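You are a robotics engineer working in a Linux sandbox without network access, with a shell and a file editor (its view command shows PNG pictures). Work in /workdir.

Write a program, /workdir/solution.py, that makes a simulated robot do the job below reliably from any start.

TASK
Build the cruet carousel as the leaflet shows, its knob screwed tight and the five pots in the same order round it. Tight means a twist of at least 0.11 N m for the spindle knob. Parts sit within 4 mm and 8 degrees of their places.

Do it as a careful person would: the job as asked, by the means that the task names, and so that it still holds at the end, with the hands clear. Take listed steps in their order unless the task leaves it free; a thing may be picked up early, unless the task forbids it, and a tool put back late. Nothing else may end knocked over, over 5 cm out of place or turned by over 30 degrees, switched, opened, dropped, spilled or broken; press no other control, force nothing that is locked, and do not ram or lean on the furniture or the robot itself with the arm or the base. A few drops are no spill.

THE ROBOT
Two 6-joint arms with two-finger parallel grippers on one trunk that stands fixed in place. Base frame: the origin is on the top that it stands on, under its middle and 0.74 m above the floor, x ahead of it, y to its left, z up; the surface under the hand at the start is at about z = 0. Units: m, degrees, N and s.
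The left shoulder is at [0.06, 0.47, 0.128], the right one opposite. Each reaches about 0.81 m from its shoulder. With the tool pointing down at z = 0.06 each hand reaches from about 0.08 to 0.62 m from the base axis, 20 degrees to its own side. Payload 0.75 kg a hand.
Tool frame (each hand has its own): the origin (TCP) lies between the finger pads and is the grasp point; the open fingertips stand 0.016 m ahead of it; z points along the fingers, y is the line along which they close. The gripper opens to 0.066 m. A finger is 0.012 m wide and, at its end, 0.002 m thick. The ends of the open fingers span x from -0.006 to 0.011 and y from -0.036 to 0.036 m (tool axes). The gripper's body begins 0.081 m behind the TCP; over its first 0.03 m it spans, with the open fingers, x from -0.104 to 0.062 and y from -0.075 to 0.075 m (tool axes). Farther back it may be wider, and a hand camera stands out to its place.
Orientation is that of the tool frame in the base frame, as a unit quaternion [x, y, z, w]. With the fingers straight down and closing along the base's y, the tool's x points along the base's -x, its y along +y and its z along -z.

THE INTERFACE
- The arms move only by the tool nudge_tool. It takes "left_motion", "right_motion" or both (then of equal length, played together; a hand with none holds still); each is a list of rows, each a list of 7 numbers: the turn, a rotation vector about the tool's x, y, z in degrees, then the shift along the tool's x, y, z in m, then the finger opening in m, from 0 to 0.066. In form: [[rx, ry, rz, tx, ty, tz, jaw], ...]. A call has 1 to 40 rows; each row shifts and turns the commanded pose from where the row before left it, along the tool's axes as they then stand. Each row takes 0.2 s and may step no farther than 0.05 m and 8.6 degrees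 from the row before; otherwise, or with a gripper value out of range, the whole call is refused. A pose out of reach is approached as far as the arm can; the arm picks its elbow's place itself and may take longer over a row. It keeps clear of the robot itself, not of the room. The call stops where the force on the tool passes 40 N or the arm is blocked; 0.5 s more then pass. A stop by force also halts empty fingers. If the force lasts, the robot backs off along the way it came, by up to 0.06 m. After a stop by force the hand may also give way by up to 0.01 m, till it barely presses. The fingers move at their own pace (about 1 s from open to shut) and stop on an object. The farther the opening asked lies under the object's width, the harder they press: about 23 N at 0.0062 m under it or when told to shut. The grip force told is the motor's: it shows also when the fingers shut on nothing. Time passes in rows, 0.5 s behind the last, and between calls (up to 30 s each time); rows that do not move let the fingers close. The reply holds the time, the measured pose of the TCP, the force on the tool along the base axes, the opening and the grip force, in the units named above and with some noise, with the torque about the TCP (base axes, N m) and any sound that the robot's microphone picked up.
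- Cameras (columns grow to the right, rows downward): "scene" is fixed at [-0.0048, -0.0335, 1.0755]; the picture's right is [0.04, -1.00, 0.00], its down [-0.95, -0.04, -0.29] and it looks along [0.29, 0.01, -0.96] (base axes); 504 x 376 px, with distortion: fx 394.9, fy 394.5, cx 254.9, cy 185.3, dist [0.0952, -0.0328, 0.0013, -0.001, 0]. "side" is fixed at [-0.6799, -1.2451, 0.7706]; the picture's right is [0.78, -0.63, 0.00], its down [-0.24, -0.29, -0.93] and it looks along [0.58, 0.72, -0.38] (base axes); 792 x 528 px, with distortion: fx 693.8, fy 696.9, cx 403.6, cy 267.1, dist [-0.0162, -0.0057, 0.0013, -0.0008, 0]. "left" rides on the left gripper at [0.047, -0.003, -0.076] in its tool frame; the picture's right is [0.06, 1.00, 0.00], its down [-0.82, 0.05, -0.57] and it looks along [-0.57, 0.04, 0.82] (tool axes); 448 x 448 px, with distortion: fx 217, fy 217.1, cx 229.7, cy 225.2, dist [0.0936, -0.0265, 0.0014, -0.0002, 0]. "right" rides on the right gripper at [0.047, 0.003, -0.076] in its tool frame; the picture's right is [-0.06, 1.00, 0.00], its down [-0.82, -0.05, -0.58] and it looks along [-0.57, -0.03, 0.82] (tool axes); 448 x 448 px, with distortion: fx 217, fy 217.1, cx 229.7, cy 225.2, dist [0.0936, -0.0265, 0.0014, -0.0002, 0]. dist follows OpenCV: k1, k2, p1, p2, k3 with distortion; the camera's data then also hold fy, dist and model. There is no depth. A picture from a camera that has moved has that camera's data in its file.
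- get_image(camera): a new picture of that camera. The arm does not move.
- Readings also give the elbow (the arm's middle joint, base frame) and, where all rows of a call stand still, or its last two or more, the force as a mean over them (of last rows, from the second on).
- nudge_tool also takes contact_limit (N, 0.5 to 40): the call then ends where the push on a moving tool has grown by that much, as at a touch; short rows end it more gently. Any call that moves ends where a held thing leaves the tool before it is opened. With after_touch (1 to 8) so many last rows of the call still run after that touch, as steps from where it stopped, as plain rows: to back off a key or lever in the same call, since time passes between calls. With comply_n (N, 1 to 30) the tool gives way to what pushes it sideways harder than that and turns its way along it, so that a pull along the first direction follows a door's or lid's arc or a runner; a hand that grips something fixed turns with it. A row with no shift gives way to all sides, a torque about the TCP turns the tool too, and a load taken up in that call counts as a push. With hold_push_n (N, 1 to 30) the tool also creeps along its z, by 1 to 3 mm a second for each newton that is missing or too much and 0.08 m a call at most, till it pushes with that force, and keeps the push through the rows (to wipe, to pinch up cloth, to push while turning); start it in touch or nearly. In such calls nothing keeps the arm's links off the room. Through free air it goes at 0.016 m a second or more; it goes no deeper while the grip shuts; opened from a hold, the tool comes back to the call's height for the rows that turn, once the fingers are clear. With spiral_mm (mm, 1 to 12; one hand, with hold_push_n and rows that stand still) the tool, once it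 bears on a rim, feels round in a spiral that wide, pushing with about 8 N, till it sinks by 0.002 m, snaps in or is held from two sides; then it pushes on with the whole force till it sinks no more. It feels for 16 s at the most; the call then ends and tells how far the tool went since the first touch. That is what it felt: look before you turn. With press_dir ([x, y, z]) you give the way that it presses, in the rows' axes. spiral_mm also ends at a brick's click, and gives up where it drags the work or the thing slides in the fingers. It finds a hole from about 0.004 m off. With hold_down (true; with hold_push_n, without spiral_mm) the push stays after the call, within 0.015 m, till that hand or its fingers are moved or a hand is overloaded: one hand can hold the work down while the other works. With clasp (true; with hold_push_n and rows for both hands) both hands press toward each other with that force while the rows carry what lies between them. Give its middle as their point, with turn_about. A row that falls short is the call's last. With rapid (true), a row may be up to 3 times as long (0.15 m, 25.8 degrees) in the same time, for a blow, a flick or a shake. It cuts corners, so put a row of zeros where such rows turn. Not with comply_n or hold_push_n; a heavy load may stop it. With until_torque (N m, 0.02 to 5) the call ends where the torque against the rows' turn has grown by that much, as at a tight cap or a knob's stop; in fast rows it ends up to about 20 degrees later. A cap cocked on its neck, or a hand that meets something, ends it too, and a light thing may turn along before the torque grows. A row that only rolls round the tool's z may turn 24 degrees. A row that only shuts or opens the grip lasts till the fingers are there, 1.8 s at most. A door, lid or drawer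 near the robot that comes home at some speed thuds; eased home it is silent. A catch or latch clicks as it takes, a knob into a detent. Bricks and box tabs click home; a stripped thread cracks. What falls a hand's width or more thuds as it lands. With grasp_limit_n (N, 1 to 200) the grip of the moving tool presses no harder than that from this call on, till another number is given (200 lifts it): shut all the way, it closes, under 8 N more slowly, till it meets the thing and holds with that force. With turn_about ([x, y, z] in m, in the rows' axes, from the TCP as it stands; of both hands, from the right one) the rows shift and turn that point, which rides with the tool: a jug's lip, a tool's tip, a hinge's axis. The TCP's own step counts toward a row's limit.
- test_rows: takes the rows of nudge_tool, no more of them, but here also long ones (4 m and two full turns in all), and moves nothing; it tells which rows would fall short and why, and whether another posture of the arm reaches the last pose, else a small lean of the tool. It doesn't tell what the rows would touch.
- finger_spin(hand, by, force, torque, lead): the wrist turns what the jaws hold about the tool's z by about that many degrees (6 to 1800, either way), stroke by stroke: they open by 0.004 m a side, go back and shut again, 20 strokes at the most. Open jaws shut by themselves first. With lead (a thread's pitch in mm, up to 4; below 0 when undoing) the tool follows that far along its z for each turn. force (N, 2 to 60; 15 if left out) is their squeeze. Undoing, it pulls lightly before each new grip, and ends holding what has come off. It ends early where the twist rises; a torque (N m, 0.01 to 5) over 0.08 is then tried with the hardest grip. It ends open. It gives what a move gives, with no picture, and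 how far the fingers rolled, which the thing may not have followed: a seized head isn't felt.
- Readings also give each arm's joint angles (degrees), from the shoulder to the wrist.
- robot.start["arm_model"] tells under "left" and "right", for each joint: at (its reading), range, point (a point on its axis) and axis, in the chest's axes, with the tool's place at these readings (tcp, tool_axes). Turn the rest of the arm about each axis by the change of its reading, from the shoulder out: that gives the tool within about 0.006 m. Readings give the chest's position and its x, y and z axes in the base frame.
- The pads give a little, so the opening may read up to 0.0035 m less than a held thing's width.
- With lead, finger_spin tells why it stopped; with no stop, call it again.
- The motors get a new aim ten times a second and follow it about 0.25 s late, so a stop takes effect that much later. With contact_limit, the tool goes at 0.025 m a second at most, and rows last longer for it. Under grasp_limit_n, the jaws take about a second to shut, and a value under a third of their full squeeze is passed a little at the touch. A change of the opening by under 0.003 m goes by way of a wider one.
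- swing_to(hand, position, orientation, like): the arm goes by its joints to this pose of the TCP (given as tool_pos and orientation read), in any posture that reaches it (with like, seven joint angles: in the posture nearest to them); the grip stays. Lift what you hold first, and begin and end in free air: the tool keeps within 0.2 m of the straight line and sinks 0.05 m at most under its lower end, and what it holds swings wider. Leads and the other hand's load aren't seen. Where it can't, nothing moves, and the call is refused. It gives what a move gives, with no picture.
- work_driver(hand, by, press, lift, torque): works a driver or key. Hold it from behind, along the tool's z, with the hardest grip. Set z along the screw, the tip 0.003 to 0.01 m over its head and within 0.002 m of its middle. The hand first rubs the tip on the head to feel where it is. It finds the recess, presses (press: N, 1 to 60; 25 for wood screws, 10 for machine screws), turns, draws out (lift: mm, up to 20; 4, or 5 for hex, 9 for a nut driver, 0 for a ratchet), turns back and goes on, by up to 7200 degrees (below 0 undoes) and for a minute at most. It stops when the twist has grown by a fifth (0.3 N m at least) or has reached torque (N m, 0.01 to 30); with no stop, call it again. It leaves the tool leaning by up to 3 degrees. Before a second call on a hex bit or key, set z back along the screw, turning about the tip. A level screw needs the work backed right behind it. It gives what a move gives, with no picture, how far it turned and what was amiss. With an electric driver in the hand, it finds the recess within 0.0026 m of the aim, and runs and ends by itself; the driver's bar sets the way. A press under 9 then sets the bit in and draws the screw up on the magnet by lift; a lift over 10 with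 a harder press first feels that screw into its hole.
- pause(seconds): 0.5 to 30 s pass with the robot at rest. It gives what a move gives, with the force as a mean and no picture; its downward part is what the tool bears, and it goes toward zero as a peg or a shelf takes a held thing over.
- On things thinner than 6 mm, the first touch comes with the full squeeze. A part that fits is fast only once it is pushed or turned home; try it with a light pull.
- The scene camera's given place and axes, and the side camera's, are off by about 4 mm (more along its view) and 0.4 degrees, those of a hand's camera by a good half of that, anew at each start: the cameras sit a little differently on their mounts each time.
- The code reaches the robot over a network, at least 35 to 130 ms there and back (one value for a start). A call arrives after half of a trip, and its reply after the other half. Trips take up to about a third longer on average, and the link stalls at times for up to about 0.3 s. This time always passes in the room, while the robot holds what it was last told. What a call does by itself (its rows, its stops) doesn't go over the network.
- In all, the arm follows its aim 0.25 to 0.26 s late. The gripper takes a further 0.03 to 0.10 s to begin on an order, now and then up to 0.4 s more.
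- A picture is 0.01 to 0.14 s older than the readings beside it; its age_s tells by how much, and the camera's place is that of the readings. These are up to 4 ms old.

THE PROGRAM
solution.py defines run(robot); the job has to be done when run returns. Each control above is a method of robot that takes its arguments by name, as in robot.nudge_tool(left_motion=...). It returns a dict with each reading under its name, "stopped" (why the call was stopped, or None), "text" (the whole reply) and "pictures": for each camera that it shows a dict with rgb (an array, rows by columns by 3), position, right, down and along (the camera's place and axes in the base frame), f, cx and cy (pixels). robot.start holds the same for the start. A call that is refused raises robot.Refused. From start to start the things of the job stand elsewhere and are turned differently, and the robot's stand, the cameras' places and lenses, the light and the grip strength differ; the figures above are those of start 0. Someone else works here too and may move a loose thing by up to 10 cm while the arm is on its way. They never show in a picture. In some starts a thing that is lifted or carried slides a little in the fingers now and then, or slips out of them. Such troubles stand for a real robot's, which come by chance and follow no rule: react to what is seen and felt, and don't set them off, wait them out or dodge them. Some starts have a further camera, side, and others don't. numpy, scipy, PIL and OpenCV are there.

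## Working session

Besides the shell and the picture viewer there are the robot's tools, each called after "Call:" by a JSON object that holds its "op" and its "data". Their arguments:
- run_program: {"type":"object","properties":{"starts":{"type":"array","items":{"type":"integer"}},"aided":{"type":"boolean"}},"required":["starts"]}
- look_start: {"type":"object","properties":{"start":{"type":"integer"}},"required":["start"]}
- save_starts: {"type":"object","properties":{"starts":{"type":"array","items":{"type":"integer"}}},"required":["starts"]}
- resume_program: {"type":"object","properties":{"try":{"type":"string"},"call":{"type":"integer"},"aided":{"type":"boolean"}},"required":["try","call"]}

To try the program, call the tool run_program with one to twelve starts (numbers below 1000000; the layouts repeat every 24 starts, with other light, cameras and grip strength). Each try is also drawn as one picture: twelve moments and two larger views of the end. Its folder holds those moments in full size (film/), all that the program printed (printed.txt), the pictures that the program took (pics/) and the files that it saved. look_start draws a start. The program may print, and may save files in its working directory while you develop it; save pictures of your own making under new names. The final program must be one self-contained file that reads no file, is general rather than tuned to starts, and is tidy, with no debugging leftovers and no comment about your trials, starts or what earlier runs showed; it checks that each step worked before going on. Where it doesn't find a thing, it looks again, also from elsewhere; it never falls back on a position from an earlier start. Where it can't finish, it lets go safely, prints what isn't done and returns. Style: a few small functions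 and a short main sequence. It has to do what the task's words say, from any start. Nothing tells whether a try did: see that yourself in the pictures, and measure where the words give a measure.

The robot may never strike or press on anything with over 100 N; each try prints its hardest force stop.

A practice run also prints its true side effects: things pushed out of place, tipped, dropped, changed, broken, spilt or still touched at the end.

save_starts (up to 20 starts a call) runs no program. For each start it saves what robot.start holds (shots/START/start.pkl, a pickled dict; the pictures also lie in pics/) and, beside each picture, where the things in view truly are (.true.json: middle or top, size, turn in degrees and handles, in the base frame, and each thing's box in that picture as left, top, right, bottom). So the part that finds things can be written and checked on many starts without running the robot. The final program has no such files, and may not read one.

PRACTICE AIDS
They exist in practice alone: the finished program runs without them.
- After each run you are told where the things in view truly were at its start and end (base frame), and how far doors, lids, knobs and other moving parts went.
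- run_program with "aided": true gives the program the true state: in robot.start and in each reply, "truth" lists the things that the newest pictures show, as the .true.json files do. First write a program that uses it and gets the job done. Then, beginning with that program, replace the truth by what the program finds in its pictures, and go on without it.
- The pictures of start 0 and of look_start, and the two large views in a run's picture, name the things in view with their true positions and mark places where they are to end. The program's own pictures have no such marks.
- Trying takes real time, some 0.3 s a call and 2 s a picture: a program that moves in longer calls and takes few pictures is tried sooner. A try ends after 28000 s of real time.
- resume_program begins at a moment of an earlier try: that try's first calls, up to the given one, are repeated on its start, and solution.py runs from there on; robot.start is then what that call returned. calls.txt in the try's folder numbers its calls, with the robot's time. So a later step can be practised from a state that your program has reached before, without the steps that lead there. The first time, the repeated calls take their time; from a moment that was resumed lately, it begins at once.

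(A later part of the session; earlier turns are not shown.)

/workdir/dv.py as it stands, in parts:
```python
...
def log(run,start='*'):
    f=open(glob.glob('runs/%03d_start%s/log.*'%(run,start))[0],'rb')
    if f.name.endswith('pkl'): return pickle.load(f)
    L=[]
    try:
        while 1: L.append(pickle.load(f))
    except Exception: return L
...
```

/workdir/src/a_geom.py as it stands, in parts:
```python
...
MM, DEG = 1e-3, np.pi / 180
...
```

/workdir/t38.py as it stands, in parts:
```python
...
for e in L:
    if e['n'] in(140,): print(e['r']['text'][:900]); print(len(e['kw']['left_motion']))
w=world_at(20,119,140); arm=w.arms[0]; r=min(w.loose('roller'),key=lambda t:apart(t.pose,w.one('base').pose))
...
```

```bash
cd /workdir && cat src/g_look.py
```

```text
# ---------------------------------------------------------------- looking

class Lost(Failed):
    """The base or the platter is not where it was."""

    def __init__(self, thing):
        super().__init__(f'the {thing.kind} is not where it was')
        self.thing = thing


def scene_view(world):
    """Parks the arms and takes the scene camera's picture."""
    for arm in world.arms:
        park(world, arm)
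    picture = world.robot.get_image(camera='scene')['pictures']['scene']
    view = View(picture, camera_pose(picture))
    view.hide_solids(world.stand)
    for arm in world.arms:
        centres, radii = robot_balls(arm.shoulder, arm.q, WIDE)
        view.hide_balls(centres, radii + 0.012)
    return view


def look_at(world, arm, place, range_, near=None, slant=None):
    park(world, world.other(arm))
    arm.jaw = WIDE
    travel(world, arm, viewpoint(world, arm, place, range_, arm.q if near is None else near, slant))
    return look(arm)


def find_holder(world, kind, height):
    """The pose of the base or the platter, by the scene camera or else by a hand's camera from high up."""
    for arm in [None, None] + world.arms:
        view = look_at(world, arm, (0.3, arm.shoulder[Y] / 5, 0), 0.42) if arm else scene_view(world)
        view.hide(apply(world.one('leaflet').pose, sheet(3)))
        pose = find_disc(view, kind, height)
        if pose is not None:
            return pose
    raise Failed(f'the {kind} was not found')


def survey(world):
    """Draws the hands in and finds the big things."""
    for arm in world.arms:
        travel(world, arm, np.r_[arm.q[0], PARKED[1:]])
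    view = scene_view(world)
    world.things = [Thing('leaflet', find_leaflet(view))]
    view.hide(apply(world.one('leaflet').pose, sheet(3)))
    world.corner = np.array([find_edge(view, axis, world.corner[axis]) for axis in (X, Y)])
    world.things += [Thing(kind, find_holder(world, kind, height)) for kind, height in (('base', 0), ('platter', 5 * MM))]
    view.hide_solids(world.one('platter').solids)
    world.things += map(Thing, TRAYS, find_trays(view))
    note('survey', world.corner, [(t.kind, t.pose[:2, 3] / MM, round(heading(t.pose) / DEG)) for t in world.things])


def sight_base(world, arm, near, range_):
    """Looks at the base from near the given posture and refines the arm's errors; False if the view does not fit."""
    base = world.one('base')
    view = look_at(world, arm, base.pose[:3, 3] + 0.02 * UP, range_, near)
    rough = len(arm.sightings) < 2
    found = fit_base(view, base.pose, (4 if rough else 2) * DEG, (10 if rough else 5) * MM, 0.06 if rough else 0.02)
    note('sight', arm.side, found.support, found.count, difference(found.pose, base.pose))
    if not found.good:
        return False
    spread = inv(found.information + np.eye(6)) + np.diag([0.15 * DEG] * 3 + [0.5 * MM] * 3) ** 2
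    sighting = arm.read, camera_pose(view.picture), inv(view.pose) @ found.pose, np.linalg.cholesky(inv(spread)).T
    return calibrate(arm, base, arm.sightings + [sighting])


def learn_errors(world, arm):
    """Views of the base from several sides tell what the arm's readings are off by, if it stands still meanwhile."""
    base, way = world.one('base'), np.sign(arm.shoulder[Y])
    views = (60, 0, 0.28), (85, 100 * way, 0.22), (45, 20 * way, 0.2), (85, -100 * way, 0.22)
    for _ in range(4):
        arm.sightings, arm.errors, place = [], 0 * arm.errors, base.pose
        x, y, _ = place[:3, 3] - arm.shoulder
        good = sum(sight_base(world, arm, np.array([np.arctan2(y, x) / DEG, 25, 55, 0, wrist, roll]) * DEG, range_)
                   for wrist, roll, range_ in views)
        base.pose = find_holder(world, 'base', 0)
        if good >= 3 and apart(base.pose, place) < 4 * MM:
            return
    raise Failed(f"the {arm.side} hand's camera does not find the base")


def refit(world, view, holder):
    """Fits the base or the platter near where it was; if that works, it is moved there with all that is fitted to it."""
    view = view.copy()
    view.hide_solids([solid for thing in world.all(*POTS, 'knob') for solid in thing.solids if thing.fitted])
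    found = FITTERS[holder.kind](view, holder.pose, 1 * DEG, 3 * MM, 0.016)
    note('refit', holder.kind, found.support, found.count, difference(found.pose, holder.pose))
    if found.good:
        world.slide(holder, level(found.pose, holder.pose[Z, 3]))
    return found


def track(world, view, holder):
    """As refit, but it has to work, unless the little that shows bears out the known pose."""
    found = refit(world, view, holder)
    if not (found.good or found.support > 0.7 and found.count > 15 and apart(found.pose, holder.pose) < 3 * MM):
        raise Lost(holder)
    return found.pose


def refind(world, holder):
    """Finds the base or the platter after it was lost; what is fitted to it tells how it is turned."""
    pose = find_holder(world, holder.kind, holder.pose[Z, 3])
    if apart(pose, holder.pose) > 0.012:
        world.slide(holder, shift(*(pose - holder.pose)[:2, 3]) @ holder.pose)
    view = look_at(world, world.nearest_arm(holder.middle), holder.middle, 0.28)
    track(world, view, holder)
    parts = [thing for thing in world.all(*POTS, 'roller') if thing.fitted and thing.seat.holder is holder]
    turns = holder.pose @ rot(Z, around(6 if holder.kind == 'base' else 5))
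    scores = [sum(search(view, SHAPES[part.kind], pose @ part.seat.local[None], 3 * MM)[0] for part in parts) for pose in turns]
    world.move(holder, turns[np.argmax(scores)])


def confirm(world, view, thing, trusted=False):
    """Brings the thing and all round it up to date from a close view."""
    for holder in world.holders:
        rim = view.pixels(apply(holder.pose, lathe((100, 10))))
        if holder is thing:
            track(world, view, holder)
        elif view.shows(rim).mean() > 0.6 and norm(holder.middle - view.pose[:3, 3]) < 0.3:
            if refit(world, view, holder).support < 0.3:
                raise Lost(holder)
    if thing not in scan(world, view, thing if trusted else None) + world.holders:
        world.things, world.missed = [other for other in world.things if other is not thing], thing
        raise Failed(f'the {thing.kind} is not where it was')


def unseen_places(world):
    """A grid of the places where a small part may lie."""
    places = TABLE[on_table(world, TABLE, 0.06)][world.chance.integers(100)::101]
    places[:, Z] = floor_at(world, places)
    solids = world.stand + world.one('leaflet').solids
    return places[np.min([distance(solid, places) for solid in solids], 0) > 0.025]


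def sweep(world, kinds, range_):
    """Looks over the table, onward from where the hand is, till no part of these kinds is missing."""
    places, arm = unseen_places(world), max(world.arms, key=lambda arm: travel_between(arm.q, PARKED))
    last = arm.tool[:3, 3]
    while len(places) and world.missing(kinds):
        crowd = np.sum(norm(places - places[:, None], axis=2) < 0.15, 1)
        last = places[np.argmax(crowd - 30 * norm(places - last, axis=1) - 25 * (places[:, Y] * arm.shoulder[Y] < 0))]
        places, arm = places[norm(places - last, axis=1) > 0.06], world.nearest_arm(last)
        try:
            view = look_at(world, arm, last, range_)
        except Failed:
            continue
        covered = view.shows(view.pixels(places[:, None] + lathe((25, 0), (25, 50), count=5))).all(1)
        places = places[~covered | (norm(places - view.pose[:3, 3], axis=1) > range_ + 0.07)]
        scan(world, view)
        note('sweep', arm.side, last, len(places), 'missing', world.missing(kinds))


def search_for(world, kind):
    """Looks for parts of that kind: round the last place of one, at parts that may have been mistaken, then everywhere."""
    if world.missed and world.missed.kind == kind:
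        place, world.missed = world.missed.middle, None
        scan(world, look_at(world, world.nearest_arm(place), place, 0.3))
    for thing in world.loose(*PAINTS):
        if world.missing([kind]) and len(world.loose(thing.kind)) > world.wanted(thing.kind):
            scan(world, look_at(world, world.nearest_arm(thing.middle), thing.middle, 0.19))
    for range_ in (0.32, 0.25, 0.29):
        if not world.loose(kind):
            sweep(world, [kind], range_)
            world.troubled.add(kind)
    if not world.loose(kind):
        raise Stuck(f'no loose {kind} was found')


def fit_held(view, arm):
    """The pose of the held part, which may have slid or swung between the fingers."""
    tool, pose, axes = arm.tool, arm.tool @ arm.in_hand, arm.tool[:3, :3]
    if arm.held.kind == 'platter':
        found = fit(view, PLATTER, pose, [4 * DEG] * 3 + [3 * MM] * 3, (12, 8, 6, 4, 3, 2, 2))
        note('held platter', found.support, found.count, difference(found.pose, pose))
        return found.pose if found.good else pose
    shape, best, pot = SHAPES[arm.held.kind], (0.25, pose), arm.held.kind in POTS
    unlikely = 0.03 if pot else 0.012       # for each degree; a pot hangs from its grip and seldom swings
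    for slid in (0, 12, 24, 36) if pot else (0, 8):
        for swing in (0, 6, -6, 12, -12, 20, -20, 30, -30):
            prior = shift(z=-slid * MM) @ tool @ rot(Y, swing * DEG) @ arm.in_hand
            _, start = search(view, shape, prior[None], 0.01, axes.T[[X, Z]])
            found = fit(view, [shape], prior, np.r_[[1.5 * DEG] * 3, 3 * MM, 1 * MM, 4 * MM], (4, 3, 2, 1.5), start, axes).pose
            score = agreement(view, shape, found) - unlikely * min(abs(swing), 15) - 0.05 * (slid > 0)
            best = max(best, (score, found), key=lambda pair: pair[0])
        if best[0] > 0.4:
            break
    note('held', arm.held.kind, best[0], difference(inv(tool) @ best[1], arm.in_hand))
    return best[1]


def fit_near(view, shape, starts, reach, tilt):
    """The score and the pose of the shape, begun from the best of the poses."""
    _, start = search(view, shape, starts, reach)
    pose = fit(view, [shape], start, [tilt, tilt, 10 * DEG, 6 * MM, 6 * MM, 1 * MM], (4, 2, 1.5)).pose
    return agreement(view, shape, pose), pose


def seated_shape(kind):
    """The shape of a part in its seat, where the ring hides a pot's foot."""
    shape = copy(SHAPES[kind])
    shape.rims = shape.rims[kind in POTS:]
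    return shape


def fit_seated(view, thing, askew=False):
    """The score and the pose of a part that lies in or near its seat; with askew, of a pot with one edge on its ring."""
    shape, seat = seated_shape(thing.kind), thing.seat.pose
    if thing.kind == 'roller':
        starts = shift(*seat[:3, 3]) @ rot(Z, np.array([0, -15, 15, -30, 30]) * DEG) @ shift(*-seat[:3, 3]) @ seat
        return fit_near(view, shape, starts, 0.01, 3 * DEG)
    if thing.kind not in POTS:
        return fit_near(view, shape, seat[None], 0.01, 3 * DEG)
    if askew:
        return fit_near(view, shape, seat @ rot(Z, around(12)) @ shift(-6 * MM, 0, 5 * MM) @ rot(Y, 13 * DEG), 0.006, 1.5 * DEG)
    return fit_near(view, shape, seat[None], 0.012, 0.7 * DEG)


def check_hold(world, arm, holder):
    """Looks at the held part and at the thing that is to take it."""
    view = look(arm)
    arm.in_hand = inv(arm.tool) @ fit_held(view, arm)
    if holder and arm.held.kind != 'platter':
        view.hide(apply(arm.tool, arm.load), 5)
        track(world, view, world.holders[0])
        if holder.kind == 'chilli':
            score, pose = fit_near(view, seated_shape('chilli'), holder.pose[None], 3.5 * MM, 0.7 * DEG)
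            note('chilli', score, difference(pose, holder.pose))
            if score > 0.3:
                holder.pose = shift(*(pose @ shift(z=0.046))[:2, 3], holder.pose[Z, 3])


def sits(view, thing, closely):
    """Whether the part shows in its seat; notes the pose that it shows in."""
    (score, pose), seat = fit_seated(view, thing), thing.seat.pose
    if closely and thing.kind in POTS:
        rival, askew = fit_seated(view, thing, askew=True)
        note('askew', score, rival, difference(askew, seat))
        if rival > score + 0.05 - 30 * max(apart(pose, seat) - 2 * MM, 0):
            score, pose = rival, askew
    tilt, thing.pose = norm(turn_between(pose[:3, Z], seat[:3, Z])), pose
    note('seated', thing.kind, score, difference(pose, seat), tilt / DEG)
    within, tilted = (4 * MM, 12 * DEG) if thing.kind == 'roller' else (5 * MM, 5.5 * DEG)
    return score > PAINTS[thing.kind].sure - 0.12 and apart(pose, seat) < within and tilt < tilted


def check_seat(world, arm, thing):
    """Looks closely at a fitted part; if it does not sit in its place, it counts as loose again."""
    view = look_at(world, arm, thing.seat.pose[:3, 3] + 0.02 * UP * (thing.kind != 'roller'),
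                   0.27 if thing.kind == 'platter' else 0.2, slant=28 * DEG if thing.kind in POTS else None)
    holder = track(world, view, world.holders[0])
    if thing.kind == 'platter' and (holder - thing.pose)[Z, 3] > 5.5 * MM:
        thing.seat = None
        raise Stuck('the platter does not lie down on the rollers')
    if thing.kind != 'platter' and not sits(view, thing, closely=True):
        thing.seat = None
    if world.wanted('roller'):
        scan(world, view)
    if not thing.fitted:
        raise Failed(f'the {thing.kind} does not sit in its place')


def check_seats(world, arm, kinds):
    """Looks at all fitted parts of these kinds at once, and again at each that seems out of place."""
    things = [thing for thing in world.all(*kinds) if thing.fitted]
    view = look_at(world, arm, np.mean([thing.seat.pose[:3, 3] for thing in things], 0) + 0.01 * UP, 0.27)
    track(world, view, world.holders[0])
    for thing in [thing for thing in things if not sits(view, thing, closely=False)]:
        check_seat(world, arm, thing)
```

```bash
cd /workdir && cat src/e_see.py
```

```text
# ---------------------------------------------------------------- outlines in pictures (sizes in mm)

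def lathe(*profile, count=40, x=0, y=0):
    """Corner points of a convex turned piece; the profile holds pairs of radius and height."""
    a = around(count)
    return np.vstack([np.stack([x + r * np.cos(a), y + r * np.sin(a), z + 0 * a], 1) for r, z in profile]) * MM


def prism(x0, x1, *section):
    return np.array([(x, y, z) for x in (x0, x1) for y, z in section]) * MM


def fork(x, foot, block_top, top):
    """A post with two prongs, as three convex pieces."""
    return [prism(x - 2.7, x + 2.7, (-7.3, foot), (7.3, foot), (7.3, block_top), (-7.3, block_top))] + [
        prism(x - 2.7, x + 2.7, (3.9 * s, block_top), (7.3 * s, block_top), (7.3 * s, top), (5.6 * s, top),
              (3.9 * s, top - 4.5)) for s in (-1, 1)]


@dataclass(eq=False)
class Layer:
    """Convex pieces whose joint outline shows as a fall (sign 1) or a rise (sign -1) of a cue toward the outside."""
    pieces: list
    cue: str
    sign: int = 1
    step: float = 2.5

    def contour(self, view, pose):
        """Points on the outline and its tangents there, in the thing's frame."""
        points, tangents, owners, hulls = [], [], [], []
        for k, piece in enumerate(self.pieces):
            flat = (view.rays(apply(pose, piece)) * view.picture['f']).astype(np.float32)
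            ring = cv2.convexHull(flat, returnPoints=False).ravel()
            hulls.append(flat[ring])
            sides = np.roll(piece[ring], -1, 0) - piece[ring]
            run = np.r_[0, np.cumsum(norm(np.roll(flat[ring], -1, 0) - flat[ring], axis=1))]
            at = np.interp(np.arange(self.step / 2, run[-1], self.step), run, np.arange(len(run)))
            i = np.minimum(at.astype(int), len(ring) - 1)
            points.append(piece[ring][i] + sides[i] * (at - i)[:, None])
            tangents.append(sides[i])
            owners.append(np.full(len(i), k))
        points, tangents, owners = map(np.concatenate, (points, tangents, owners))
        outside = view.rays(apply(pose, points)) * view.picture['f'] + 1.5 * view.normals(pose, points, tangents)
        keep = np.ones(len(points), bool)
        for k, hull in enumerate(hulls):
            near = np.flatnonzero(np.all((outside > hull.min(0)) & (outside < hull.max(0)), 1) & (owners != k))
            sides, offsets = np.roll(hull, -1, 0) - hull, outside[near, None] - hull
            keep[near[np.all(sides[:, 0] * offsets[..., 1] >= sides[:, 1] * offsets[..., 0], 1)]] = False
        return points[keep], tangents[keep]


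class Turned:
    """A turned part, given by the corners (radius, height, whether it shows as a rim) of its profile from the foot up."""
    cue, sign = 'any', 1

    def __init__(self, *corners):
        corners = np.array(corners, float)
        self.profile, self.rims = corners[:, :2] * MM, corners[corners[:, 2] > 0, :2] * MM
        closed = np.vstack([(-9, corners[0, 1]), corners[:, :2], (-9, corners[-1, 1])])
        section = cv2.fillPoly(np.zeros((560, 160), np.uint8), [np.round((closed + (0, 20)) * 4).astype(np.int32)], 1)
        self.section = cv2.erode(section, np.ones((5, 5)))

    def contour(self, view, pose):
        """Points on the visible rims and flanks and their tangents, in the part's frame."""
        eye = (inv(pose) @ view.pose)[:3, 3]
        step = 2 * norm(eye) / view.picture['f']
        lines = [np.array([r + 0 * a, a, z + 0 * a, 0 * a, 1 + 0 * a, 0 * a])
                 for r, z in self.rims for a in [around(max(6, int(2 * np.pi * r / step)))]]
        for (r, z), (dr, dz) in zip(self.profile, np.diff(self.profile, axis=0)):
            offset, span = r * dz + dr * (eye[Z] - z), dz * norm(eye[:2])
            if dz > 0 and abs(offset) < span:
                count = int(np.hypot(dr, dz) * norm(eye[:2]) / norm(eye) / step)
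                t = (np.arange(count) + 0.5) / max(count, 1)
                for a in np.arctan2(eye[Y], eye[X]) + np.arccos(offset / span) * np.array([-1, 1]):
                    lines.append(np.array([r + t * dr, a + 0 * t, z + t * dz, dr + 0 * t, 0 * t, dz + 0 * t]))
        r, a, z, dr, da, dz = np.hstack(lines)
        points = np.stack([r * np.cos(a), r * np.sin(a), z], 1)
        tangents = np.stack([dr * np.cos(a) - r * da * np.sin(a), dr * np.sin(a) + r * da * np.cos(a), dz], 1)
        toward = (eye - points) / norm(eye - points, axis=1, keepdims=True)
        x, y, z = np.moveaxis(points + np.geomspace(1, 90, 24)[:, None, None] * MM * toward, -1, 0) / MM
        hidden = sample(self.section, np.stack([np.hypot(x, y), z + 20], -1) * 4, order=0).any(0)
        return points[~hidden], tangents[~hidden]


CRUET_SHAPE = Turned((22.7, 0.5, 1), (22.9, 51, 1), (12, 68, 0), (12, 76, 0), (13.5, 76, 0), (13.4, 84, 1), (10, 86, 0))
SHAKER_SHAPE = Turned((22.7, 0.5, 1), (22.9, 49.5, 1), (19.6, 55, 1), (19.3, 61.5, 1), (12, 63.5, 0), (0, 64, 0))
SHAPES = {
    'vinegar': CRUET_SHAPE, 'soy': CRUET_SHAPE, 'salt': SHAKER_SHAPE, 'pepper': SHAKER_SHAPE,
    'chilli': Turned((22.7, 0.5, 1), (23, 46, 1), (20, 46, 1), (20, 4, 0)),
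    'lid': Turned((19, 0, 0), (19, 5, 0), (23.5, 5, 1), (23.4, 8, 1), (5, 13, 0), (5, 18, 0), (7.3, 20, 0), (7.3, 26, 1)),
    'knob': Turned((3.5, 0, 1), (10.7, 0, 1), (10.7, 14, 0), (14.8, 15, 1), (14.8, 26, 1), (12.6, 28, 1)),
    'roller': Turned((2.4, -14.8, 1), (2.4, -6, 0), (11.2, -5.8, 1), (12, -4.5, 0),
                     (12, 4.5, 0), (11.2, 5.8, 1), (2.4, 6, 0), (2.4, 14.8, 1)),
}
RING_PLACES = RING_RADIUS * np.c_[np.cos(around(5)), np.sin(around(5))]
FORKS = Layer([apply(rot(Z, a), piece) for a in around(6) for x in (64.3, 84.4) for piece in fork(x, 17.6, 29.2, 39.15)],
              'brass', step=2)
DISC = Layer([lathe((100, 0), (100, 15.3), (97.7, 17.6), count=120)], 'green', step=4)
SPINDLE = Layer([lathe((5.85, 17.6), (5.85, 92), count=16), lathe((2.8, 92), (2.8, 102), count=16)], 'any', step=3)
PLATE = Layer([lathe((110, 0), (110, 6), count=120)], 'wood', step=4)
RINGS = Layer([lathe((27.7, 12), x=x, y=y) for x, y in RING_PLACES], 'light', step=3)
RING_HOLES = Layer([lathe((25.2, 12), x=x, y=y) for x, y in RING_PLACES], 'light', -1, step=3)
PLATTER = [PLATE, RINGS, RING_HOLES]
FINGER_HULL = np.array([(x, y, z) for z, thick, xs in [(17, 3, (1, 11)), (0, 10, (-7, 13)), (-20, 18, (-18, 16)),
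                                                       (-45, 24, (-29, 27))] for x in xs for y in (-1, thick)]) * MM


def camera_pose(picture):
    pose = shift(*picture['position'])
    pose[:3, :3] = Rotation.from_matrix(np.c_[picture['right'], picture['down'], picture['along']]).as_matrix()
    return pose


class View:
    """A picture with the camera's pose and a mask of the pixels that nothing known hides."""

    def __init__(self, picture, pose):
        self.picture, self.pose = picture, pose
        self.rgb = cv2.GaussianBlur(picture['rgb'].astype(np.float32), (0, 0), 0.6)
        self.free = np.pad(np.ones(np.subtract(self.rgb.shape[:2], 2), np.uint8), 1)

    def copy(self):
        twin = copy(self)
        twin.free = self.free.copy()
        return twin

    def rays(self, points):
        local = (points - self.pose[:3, 3]) @ self.pose[:3, :3]
        return np.clip(local[..., :2] / np.maximum(local[..., 2:], 0.005), -3, 3)

    def pixels(self, points):
        return self.through_lens(self.rays(points))

    def through_lens(self, rays):
        (x, y), p = np.moveaxis(rays, -1, 0), self.picture
        k1, k2, p1, p2, k3 = p.get('dist', np.zeros(5))
        r2 = np.minimum(x * x + y * y, 2.2)
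        scale = 1 + r2 * (k1 + r2 * (k2 + r2 * k3))
        return np.stack([p['f'] * (x * scale + 2 * p1 * x * y + p2 * (r2 + 2 * x * x)) + p['cx'],
                         p.get('fy', p['f']) * (y * scale + p1 * (r2 + 2 * y * y) + 2 * p2 * x * y) + p['cy']], -1)

    def normals(self, pose, points, tangents):
        along = self.pixels(apply(pose, points + 1e-3 * tangents)) - self.pixels(apply(pose, points))
        return along[:, ::-1] * (1, -1) / (norm(along, axis=1, keepdims=True) + 1e-12)

    def hide(self, points, margin=2):
        """Masks the pixels of a convex body, cut off behind and beside the camera."""
        local = (points - self.pose[:3, 3]) @ self.pose[:3, :3]
        ahead, behind = local[local[:, Z] > 0.01], local[local[:, Z] <= 0.01, None]
        cuts = ahead + (behind - ahead) * ((ahead[:, 2:] - 0.01) / (ahead - behind)[..., 2:])
        local = np.vstack([ahead, cuts.reshape(-1, 3)])
        if len(local):
            area, flat = cv2.intersectConvexConvex(cv2.convexHull(np.float32(1000 * local[:, :2] / local[:, 2:])), FIELD)
            if area > 0:
                hull = cv2.convexHull(np.round(self.through_lens(flat / 1000)).astype(np.int32))
                cv2.fillConvexPoly(self.free, hull, 0)
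                cv2.polylines(self.free, [hull], True, 0, 2 * margin + 1)

    def hide_solids(self, solids, margin=1):
        for solid in solids:
            self.hide(corners(solid), margin)

    def hide_balls(self, centres, radii):
        depths = (centres - self.pose[:3, 3]) @ self.pose[:3, Z]
        for pixel, size in zip(self.pixels(centres)[depths > 0.1], (radii / depths)[depths > 0.1]):
            cv2.circle(self.free, tuple(pixel.astype(int).tolist()), int(size * self.picture['f']) + 3, 0, -1)

    def shows(self, pixels):
        return sample(self.free, pixels, order=0, mode='constant') > 0

    def share_of(self, thing):
        """How much of a small part's outline is in view and near enough to be made out."""
        if norm(thing.middle - self.pose[:3, 3]) > 0.45:
            return 0
        points, _ = SHAPES[thing.kind].contour(self, thing.pose)
        return self.shows(self.pixels(apply(thing.pose, points))).mean()

    def disproves(self, thing):
        """Whether the part's place is in plain view from close above and shows nothing like it."""
        sight = self.pose[:3, 3] - thing.middle
        return (norm(sight) < 0.3 and sight[Z] > 0.8 * norm(sight) and self.share_of(thing) > 0.9
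                and search(self, SHAPES[thing.kind], thing.pose[None], 0.008)[0] < 0.25)

    @cached_property
    def cues(self):
        r, g, b = np.moveaxis(self.rgb, -1, 0)
        total = r + g + b + 30
        return {'any': np.log(self.rgb + 20), 'brass': 3 * (r - b) / total, 'green': 8 * (g - r) / total,
                'teal': np.minimum(4 * (g - r) / total, 0.2) - np.log(g + 20) / 2,
                'light': np.log(g + 20), 'blue': np.log(b + 20), 'wood': 5 * (r - 2 * g + b) / total}

    @cached_property
    def grain(self):
        """For each pixel the doubled direction of its edge as a complex number, up to 1 in size for a clear edge."""
        smooth = cv2.GaussianBlur(self.cues['any'], (0, 0), 0.6)
        slope = np.gradient(smooth, axis=1) + 1j * np.gradient(smooth, axis=0)
        return np.complex64(np.sum(slope ** 2, -1) / (np.sum(np.abs(slope) ** 2, -1) + GRAIN ** 2))


GRAIN = 0.035
FIELD = 1100 * np.float32([(1, 1), (-1, 1), (-1, -1), (1, -1)])     # no camera sees farther aside, in mm at 1 m


def sample(image, pixels, order=1, mode='nearest'):
    return map_coordinates(image, [pixels[..., 1], pixels[..., 0]], order=order, mode=mode)


def outline(view, layer, pose):
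    """The visible points of the layer's outline in the thing's frame, their pixels and the normals there."""
    points, tangents = layer.contour(view, pose)
    pixels, normals = view.pixels(apply(pose, points)), view.normals(pose, points, tangents)
    keep = view.shows(pixels - 2 * normals) & view.shows(pixels + 2 * normals)
    return points[keep], pixels[keep], normals[keep]


def edges(view, layer, pose, reach):
    """For each outline point the strongest edge within reach pixels along its normal."""
    points, pixels, normals = outline(view, layer, pose)
    span = np.arange(-reach - 1.5, reach + 1.51, 0.5)
    probes = pixels[:, None] + span[:, None] * normals[:, None]
    cue = view.cues[layer.cue if reach > 2 or layer.cue == 'light' else 'any']
    slopes = np.array([gaussian_filter1d(sample(plane, probes), 1.5, axis=1, order=1)
                       for plane in np.moveaxis(np.atleast_3d(cue), -1, 0)])
    strength = (norm(slopes, axis=0) if cue.ndim == 3 else -layer.sign * slopes[0]) * view.shows(probes)
    i = np.argmax((strength * np.exp(-0.35 * (span / reach) ** 2))[:, 3:-3], 1) + 3
    a, b, c = (strength[np.arange(len(i)), i + d] for d in (-1, 0, 1))
    offsets = span[i] + 0.5 * np.clip(0.5 * (a - c) / np.minimum(a - 2 * b + c, -1e-9), -1, 1)
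    return points, pixels + normals * offsets[:, None], normals, np.clip((b - 0.01) / 0.06, 0, 1)


@dataclass
class Fit:
    pose: np.ndarray
    support: float          # the share of the visible outline that lies on an edge
    count: int              # how many outline points were visible
    information: np.ndarray

    @property
    def good(self):
        return self.support > 0.5 and self.count > 40


def fit(view, layers, prior, doubt, reaches, start=None, axes=np.eye(3)):
    """Moves the layers' outline onto the picture's edges; doubt is that of the prior's turn and shift along the axes."""
    frame = np.kron(np.eye(2), axes)
    stiffness = frame @ np.diag(np.asarray(doubt) ** -2.0) @ frame.T
    pose, trials = prior if start is None else start, np.vstack([np.zeros(6), 1e-5 * np.eye(6)])
    for reach in reaches:
        points, found, normals, weights = map(np.concatenate, zip(*(edges(view, layer, pose, reach) for layer in layers)))
        for _ in range(4):
            misses = np.sum((view.pixels(apply(moved(pose, trials), points)) - found) * normals, -1)
            slope, miss = (misses[1:] - misses[0]) / 1e-5, misses[0]
            scale = max(0.6, reach / 4)
            weighted = slope * weights / (1 + (miss / scale) ** 2) / (2 * scale) ** 2
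            information = weighted @ slope.T
            pose = moved(pose, -np.linalg.solve(information + stiffness,
                                                weighted @ miss + stiffness @ difference(pose, prior)))
    near = np.maximum(1, 0.6 * MM * view.picture['f'] / norm(apply(pose, points) - view.pose[:3, 3], axis=1))
    support = np.sum((np.abs(miss) < near) & (weights > 0.15)) / max(len(miss), 1)
    return Fit(pose, support, len(miss), information)


def best_fit(view, layers, prior, doubt, reaches, starts):
    """The fit from the first start, unless another does clearly better."""
    fits = [fit(view, layers, prior, doubt, reaches, start) for start in starts]
    return max(fits, key=lambda found: found.support + 0.04 * (found is fits[0]))


def search(view, shape, poses, reach, axes=np.eye(3)[:2]):
    """Shifts each pose along the two axes by up to reach. Gives the one whose outline runs best with the picture's edges."""
    stride = 1.5 * norm((poses[0] - view.pose)[:3, 3]) / view.picture['f']
    span = np.arange(-int(reach / stride), int(reach / stride) + 1) * stride
    shifts = np.array([pair for pair in product(span, span) if np.hypot(*pair) <= reach])
    best = -1, poses[0]
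    for pose in poses:
        points, tangents = shape.contour(view, pose)
        pixels = view.pixels(apply(pose, points) + np.vstack([np.zeros(3), axes * MM])[:, None])
        pixels = pixels[0] + np.tensordot(shifts / MM, pixels[1:] - pixels[0], 1)
        u, v = np.moveaxis(np.clip(pixels + 0.5, 0, np.subtract(view.free.shape[::-1], 1)).astype(int), -1, 0)
        shown = view.free[v, u]
        agreement = (view.grain[v, u] * shown @ (view.normals(pose, points, tangents) @ (1, -1j)) ** 2).real
        score = agreement / np.maximum(shown.sum(1), 0.85 * len(points))
        best = max(best, (score.max(), shift(*shifts[np.argmax(score)] @ axes) @ pose), key=lambda pair: pair[0])
    return best


def agreement(view, shape, pose):
    return search(view, shape, pose[None], 0)[0]


def one_sidedness(view, shape, pose):
    """How much of the agreement comes from one direction alone, as it does along a straight edge."""
    _, pixels, normals = outline(view, shape, pose)
    (u, v), directions = (pixels + 0.5).astype(int).T, (normals @ (1, -1j)) ** 2
    agreements = (view.grain[v, u] * directions).real
    return abs(np.mean((agreements - agreements.mean()) * directions))


def best_of(view, poses, cue, inside, outside):
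    """Of the poses, the one at which the cue is highest on the inside points and lowest on the outside points."""
    means = []
    for points in (inside, outside):
        pixels = view.pixels(apply(poses, points))
        shown = view.shows(pixels)
        means.append((np.sum(sample(cue, pixels) * shown, 1), shown.sum(1)))
    (high, n), (low, m) = means
    score = (high / np.maximum(n, 1) - low / np.maximum(m, 1)) * np.sqrt(np.minimum(n / len(inside), m / len(outside)))
    return poses[np.argmax(score)], score.max()


def grid_about(pose, half, step):
    span = np.arange(-half, half + step / 2, step)
    return shift(*np.reshape(np.meshgrid(span, span), (2, -1))) @ pose


def fit_base(view, guess, tilt=0.5 * DEG, height=2 * MM, half=0.012):
    """The base near the guess; its turn is the one nearest to the guess's."""
    unturned, doubt = ([tilt, tilt, turn, 0.05, 0.05, height] for turn in (1e-3, 1))
    pose, _ = best_of(view, grid_about(guess, half, 0.004), view.cues['green'], lathe((92, 17.6)), lathe((108, 4)))
    pose = fit(view, [DISC], guess, unturned, (12, 8, 5), pose).pose
    posts = np.vstack([lathe((r, z), count=6) for r in (64.3, 84.4) for z in (24, 30)])
    on, off = (apply(rot(Z, np.array(turns) * DEG), posts).reshape(-1, 3) for turns in ((-3.5, 0, 3.5), (-10, 10)))
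    shiny = cv2.GaussianBlur(view.cues['brass'] + view.cues['light'] / 2, (0, 0), 2)
    turned, _ = best_of(view, pose @ rot(Z, np.arange(-30, 30) * DEG), shiny, on, off)
    pose = best_fit(view, [DISC, FORKS], guess, doubt, (8, 6, 4, 3), [pose, turned]).pose
    return fit(view, [DISC, FORKS, SPINDLE], guess, doubt, (3, 2, 2), pose)


def fit_platter(view, guess, tilt=0.5 * DEG, height=2 * MM, half=0.012):
    """The platter near the guess; its turn is the one nearest to the guess's."""
    unturned, doubt = ([tilt, tilt, turn, 0.05, 0.05, height] for turn in (1e-3, 1))
    pose, _ = best_of(view, grid_about(guess, half, 0.004), view.cues['wood'], lathe((106, 6)), lathe((116, 0)))
    pose = fit(view, [PLATE], guess, unturned, (10, 6), pose).pose
    on, off = (np.vstack([lathe((r, 12), count=24, x=x, y=y) for x, y in RING_PLACES]) for r in (26.5, 20))
    blurred = cv2.GaussianBlur(view.cues['light'], (0, 0), 2)
    turned, _ = best_of(view, pose @ rot(Z, np.arange(-36, 36) * DEG), blurred, on, off)
    return best_fit(view, PLATTER, guess, doubt, (8, 6, 4, 3, 2, 2), [guess, pose, turned])


FITTERS = {'base': fit_base, 'platter': fit_platter}


# ---------------------------------------------------------------- the hands' cameras

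def camera_of(side, read, camera, errors):
    """Where a hand's camera truly is, given the readings and the place that they tell for it."""
    mounted = inv(tool_at(SHOULDER[side], read)) @ camera
    return tool_at(SHOULDER[side] + errors[14:], true_joints(read, errors)) @ moved(mounted, errors[8:14])


def look(arm):
    """A new picture of the hand's camera, with the fingers masked."""
    picture = arm.robot.get_image(camera=arm.side)['pictures'][arm.side]
    view = View(picture, camera_of(arm.side, arm.read, camera_pose(picture), arm.errors))
    opening, margin = (arm.width + 8 * MM, 0) if arm.held else (arm.width, 2)
    for side in (1, -1):
        view.hide(apply(arm.tool, (FINGER_HULL + (0, opening / 2, 0)) * (1, side, 1)), margin)
    return view


def calibrate(arm, base, sightings):
    """Takes on the errors of the arm's readings that explain these sightings of the level base; False if none do."""
    def misses(x):
        pose = base.pose @ rot(Z, x[-1])
        seen = [weight @ difference(camera_of(arm.side, read, camera, x[:-1]) @ relative, pose)
                for read, camera, relative, weight in sightings]
        return np.concatenate(seen + [x / np.r_[ERROR_DOUBT, 1.5 * DEG]])

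    solution = least_squares(misses, np.r_[arm.errors, 0], x_scale=0.01)
    note('cal', np.abs(solution.fun[:-len(solution.x)]).max(), np.abs(solution.fun[-len(solution.x):]).max(), solution.x[:11] / DEG, solution.x[11:17] / DEG * 1000 * DEG)
    if np.abs(solution.fun).max() < 4:
        arm.errors, arm.sightings = solution.x[:-1], sightings
    return arm.sightings is sightings
```

```bash
cd /workdir && cat wa.py src/x_log.py; cat nv.sh; ls runs/033_start178 | head -20; sed -n 45,62p runs/033_start178/calls.txt | cut -c1-220
```

```text
from dv import *
import mock
S['note']=lambda *a:None
def world_at(run,st,n):
    L=log(run,st); e=[e for e in L if e['n']==n][0]
    ck=sorted(glob.glob('runs/%03d_start%s/ckpt_*.pkl'%(run,st)),key=lambda f:abs(int(f.split('ckpt_')[1].split('_')[0])-n))[0]
    c=pickle.load(open(ck,'rb'))
    w=World.__new__(World); w.robot=None; w.chance=np.random.default_rng(0); w.corner=c['corner']; w.arms=[]; w.troubled=set(c.get('troubled',())); w.missed=None
    w.things=[Thing(k,p,Seat(None,p) if f else None) for k,p,f in e['things']]
    for side,state in zip(SHOULDER,c['arms']):
        a=Arm.__new__(Arm); a.robot,a.side=None,side; vars(a).update(state); s=e['arms'][side]
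        a.read,a.errors,a.width,a.in_hand,a.aim=s['read'],s['errors'],s['width'],s['in_hand'],s['aim']; a.held=None
        if s['held']: a.held=min(w.all(s['held']),key=lambda t:norm(t.pose[:3,3]-a.tool[:3,3])); a.jaw=0
        w.arms.append(a)
    return w
def nearest(w,arm,q,opening=None):
    c,r=robot_balls(arm.shoulder,q[None],arm.width if opening is None else opening,arm.load)
    out=[]
    names=['table','far','left']+['stand%d'%i for i in range(len(w.stand))]+[t.kind for t in w.things if all(t is not a.held for a in w.arms) for s in t.solids]
    for nm,s in zip(names,w.solids()):
        d=distance(s,c[0])-r; out.append((round(d.min()/MM,1),nm,int(d.argmin())))
    return sorted(out)[:3],round((c[0,:,Z]-r).min()/MM)


# ---- development only
import pickle, time, traceback
np.set_printoptions(precision=2, suppress=True, linewidth=200)
LOG = []
def note(*a):
    def f(x):
        if isinstance(x, np.ndarray) and x.shape == (6,): return str(x[:3] / DEG) + str(x[3:] / MM)
        return '%.4g' % x if isinstance(x, float) else str(x)
    print('#%d' % Spy.calls, *map(f, a), file=open('notes.txt', 'a'), flush=True)
class Spy:
    calls = 0
    def __init__(s, robot): s.robot, s.start, s.Refused, s.truth, s.world = robot, robot.start, robot.Refused, robot.start.get('truth'), None
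    def __getattr__(s, name):
        def call(**kw):
            if Spy.calls > 1000: raise RuntimeError('call cap')
            r = getattr(s.robot, name)(**kw); Spy.calls += 1
            if 'truth' in r: s.truth = r['truth']
            e = dict(n=Spy.calls, name=name, kw=kw, r=r)
            if s.world:
                e['arms'] = {a.side: dict(read=a.read, aim=a.aim, way=a.way, known=a.aim_known, errors=a.errors.copy(), width=a.width, held=a.held and a.held.kind, in_hand=a.in_hand) for a in s.world.arms}
                e['things'] = [(t.kind, t.pose.copy(), t.fitted) for t in s.world.things]
            with open('log.seq', 'ab') as f: pickle.dump(e, f)
            if r.get('stopped'): note('STOPPED', name, r['stopped'])
            return r
        return call
NAMES={'cruet stand base':'base','roller':'roller','cruet platter':'platter','soy cruet':'soy','vinegar cruet':'vinegar','salt shaker':'salt','pepper shaker':'pepper','chilli pot':'chilli','chilli pot lid':'lid','spindle knob':'knob','cruet carousel leaflet':'leaflet','roller tray':'roller tray','platter tray':'platter tray'}
def true_pose(t):
    k=NAMES[t['name']]; c=t['centre']; yaw=np.radians(t['yaw']); h=t['size'][2]
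    if k=='roller': return shift(*c)@rot(2,yaw)@rot(1,np.pi/2)
    if k=='leaflet': return shift(c[0],c[1],0)@rot(2,yaw+np.pi/2)@shift(-0.0965,0,0)
    if 'tray' in k or k=='platter': yaw+=np.pi/2
    if t['tilt']>60: return shift(*c)@rot(2,yaw)@rot(0,np.pi/2)@shift(z=-h/2)
    T=shift(*c)@rot(2,yaw)@shift(z=-h/2)
    if k in('soy','vinegar'): T=T@shift(x=-0.001)
    return T
ARM_STATE = ('errors', 'sightings', 'lag', 'lag_doubt', 'way', 'jaw', 'in_hand', 'read', 'width', 'aim', 'aim_known', 'turned_at', 'mount')
def checkpoint(world, name):
    note('checkpoint', name, 'cpu %.0f' % time.process_time())
    index = lambda t: None if t is None else world.things.index(t)
    pickle.dump(dict(n=Spy.calls, arms=[{k: getattr(a, k) for k in ARM_STATE} for a in world.arms], held=[index(a.held) for a in world.arms],
                     things=[(t.kind, t.pose, t.sightings, t.seat and (index(t.seat.holder), t.seat.local)) for t in world.things], chance=world.chance, troubled=world.troubled, corner=world.corner, screwed=world.screwed, tight=world.tight), open('ckpt_%s.pkl' % name, 'wb'))
def restored(robot, path):
    c = pickle.load(open(path, 'rb')); robot = robot and Spy(robot); Spy.calls = c['n']
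    world = World.__new__(World); world.robot = robot; world.chance = c['chance']; world.corner = c['corner']; world.arms = []; world.missed = None; world.troubled = set(c.get('troubled', ())); world.screwed = c.get('screwed', 0.0); world.tight = c.get('tight', any(k == 'knob' and s for k, _, _, s in c['things']))
    if robot: robot.world = world
    world.things = [Thing(k, p, None, n) for k, p, n, _ in c['things']]
    for t, (_, _, _, s) in zip(world.things, c['things']): t.seat = s and Seat(world.things[s[0]], s[1])
    for side, state, held in zip(SHOULDER, c['arms'], c['held']):
        a = Arm.__new__(Arm); a.robot, a.side = robot, side; vars(a).update(state); a.reply = robot and robot.start; a.held = None if held is None else world.things[held]; world.arms.append(a)
    return world
PROBE = False
def probe(arm, knob):
    if not PROBE: return
    view = look(arm); s, p = fit_near(view, SHAPES['knob'], (shift(*arm.tool[:2, 3], knob.seat.pose[2, 3] - 0.003))[None], 0.012, 1 * DEG)
    note('probe', s, 'in tool', (inv(arm.tool) @ p @ shift(z=0.021))[:3, 3] / MM, 'w', arm.width)
# nv.sh run start [from] : compact notes
grep -v -e checkpoint -e ' sight ' -e ' cal ' -e 'before trim' runs/$(printf %03d $1)_start$2/notes.txt | awk -v a=${3:-0} -v b=${4:-9999} '{n=substr($1,2)+0} n>=a&&n<=b' | sed -e 's/  */ /g; s/\[ /[/g; s/ \]/]/g; s/missing .*//' | cut -c1-170
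calls.txt
ckpt_106_roller.pkl
ckpt_124_roller.pkl
ckpt_154_roller.pkl
ckpt_156_roller.pkl
ckpt_158_roller.pkl
ckpt_161_roller.pkl
ckpt_179_roller.pkl
ckpt_198_roller.pkl
ckpt_217_roller.pkl
ckpt_232_roller.pkl
ckpt_249_roller.pkl
ckpt_267_roller.pkl
ckpt_279_roller.pkl
ckpt_285_roller.pkl
ckpt_295_roller.pkl
ckpt_314_roller.pkl
ckpt_317_roller.pkl
ckpt_339_roller.pkl
ckpt_342_roller.pkl
45 77.0 s nudge_tool
46 77.0 s get_image
47 79.0 s nudge_tool
48 79.1 s get_image
49 81.5 s nudge_tool
50 81.6 s get_image
51 84.8 s nudge_tool
52 84.9 s get_image
53 86.8 s nudge_tool
54 87.6 s swing_to
55 89.8 s nudge_tool
56 89.8 s get_image
57 93.9 s nudge_tool
58 94.0 s get_image
59 95.8 s nudge_tool
60 95.9 s get_image
61 98.4 s nudge_tool
62 98.5 s get_image
```

```bash
cd /workdir && cat > t74.py <<'E'
from wa import *
import sys
run,st,a,b=int(sys.argv[1]),sys.argv[2],int(sys.argv[3]),int(sys.argv[4])
L=log(run,st)
for i,e in enumerate(L):
    if a<=e['n']<=b and e['name']!='get_image':
        nx=L[i+1]
        side='left' if ('left_motion' in e['kw'] or e['kw'].get('hand')=='left') else 'right'
        s=nx['arms'][side]
        print(e['n'],e['name'],side,'rows',len(e['kw'].get(side+'_motion',[])),'aim',s['aim']/DEG,'read-aim',(s['read']-s['aim'])/DEG,s['known'])
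        t=e['r']['text']
        print('    ',t[:t.find('t:')][:400].replace('\n',' | '))
E
python t74.py 33 178 43 62
```

```text
43 nudge_tool left rows 10 aim [-87.66 -20.48 107.25  -1.29  91.12 -15.16] read-aim [ 0.38  1.45  0.   -0.09  0.04  0.26] True
     
45 nudge_tool left rows 10 aim [-33.92  -8.76 108.61  -1.73  49.52 -14.65] read-aim [-0.24  0.03 -0.08 -0.06  0.51  0.25] True
     
47 nudge_tool left rows 3 aim [-23.07  -7.13 105.91  -1.7   49.45 -15.09] read-aim [-0.26 -0.16  0.99 -0.11  0.14  0.29] True
     
49 nudge_tool left rows 7 aim [-19.07 -21.43 108.51  -0.94 101.47 -15.04] read-aim [-0.23  1.59 -0.21 -0.16 -0.34 -0.06] True
     
51 nudge_tool left rows 6 aim [-17.78 -71.86 135.25 -18.61 104.3   -9.1 ] read-aim [ 0.97  0.25 -0.02  0.02  0.34  0.9 ] True
     
53 nudge_tool left rows 7 aim [-21.28 -63.24 131.43 -14.78  97.91 -13.7 ] read-aim [ 0.09 -0.14  0.39 -0.09  0.07  0.2 ] False
     
54 swing_to left rows 0 aim [-21.28 -63.24 131.43 -14.78  97.91 -13.7 ] read-aim [ 0.68 -0.26  0.42 -0.19  0.22  0.9 ] True
     
55 nudge_tool left rows 8 aim [-24.37 -60.66 129.72  -7.21  70.4   23.17] read-aim [ 2.59 -1.98  0.93  0.25  0.47 -0.47] True
     
57 nudge_tool left rows 11 aim [ -0.81 -55.76 144.82   2.41  41.38 -35.8 ] read-aim [ 5.39 -2.52  0.5  -3.92  0.68  4.7 ] True
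     
59 nudge_tool left rows 4 aim [ -2.03 -37.61 136.74   1.22  30.19 -16.07] read-aim [ 4.72 -1.98  1.66 -3.42  0.33  3.67] True
     
61 nudge_tool left rows 8 aim [-19.4  -27.18 129.85  -4.7   26.43  18.32] read-aim [ 2.87 -1.96  1.87  0.29 -0.19 -0.22] True
     
```

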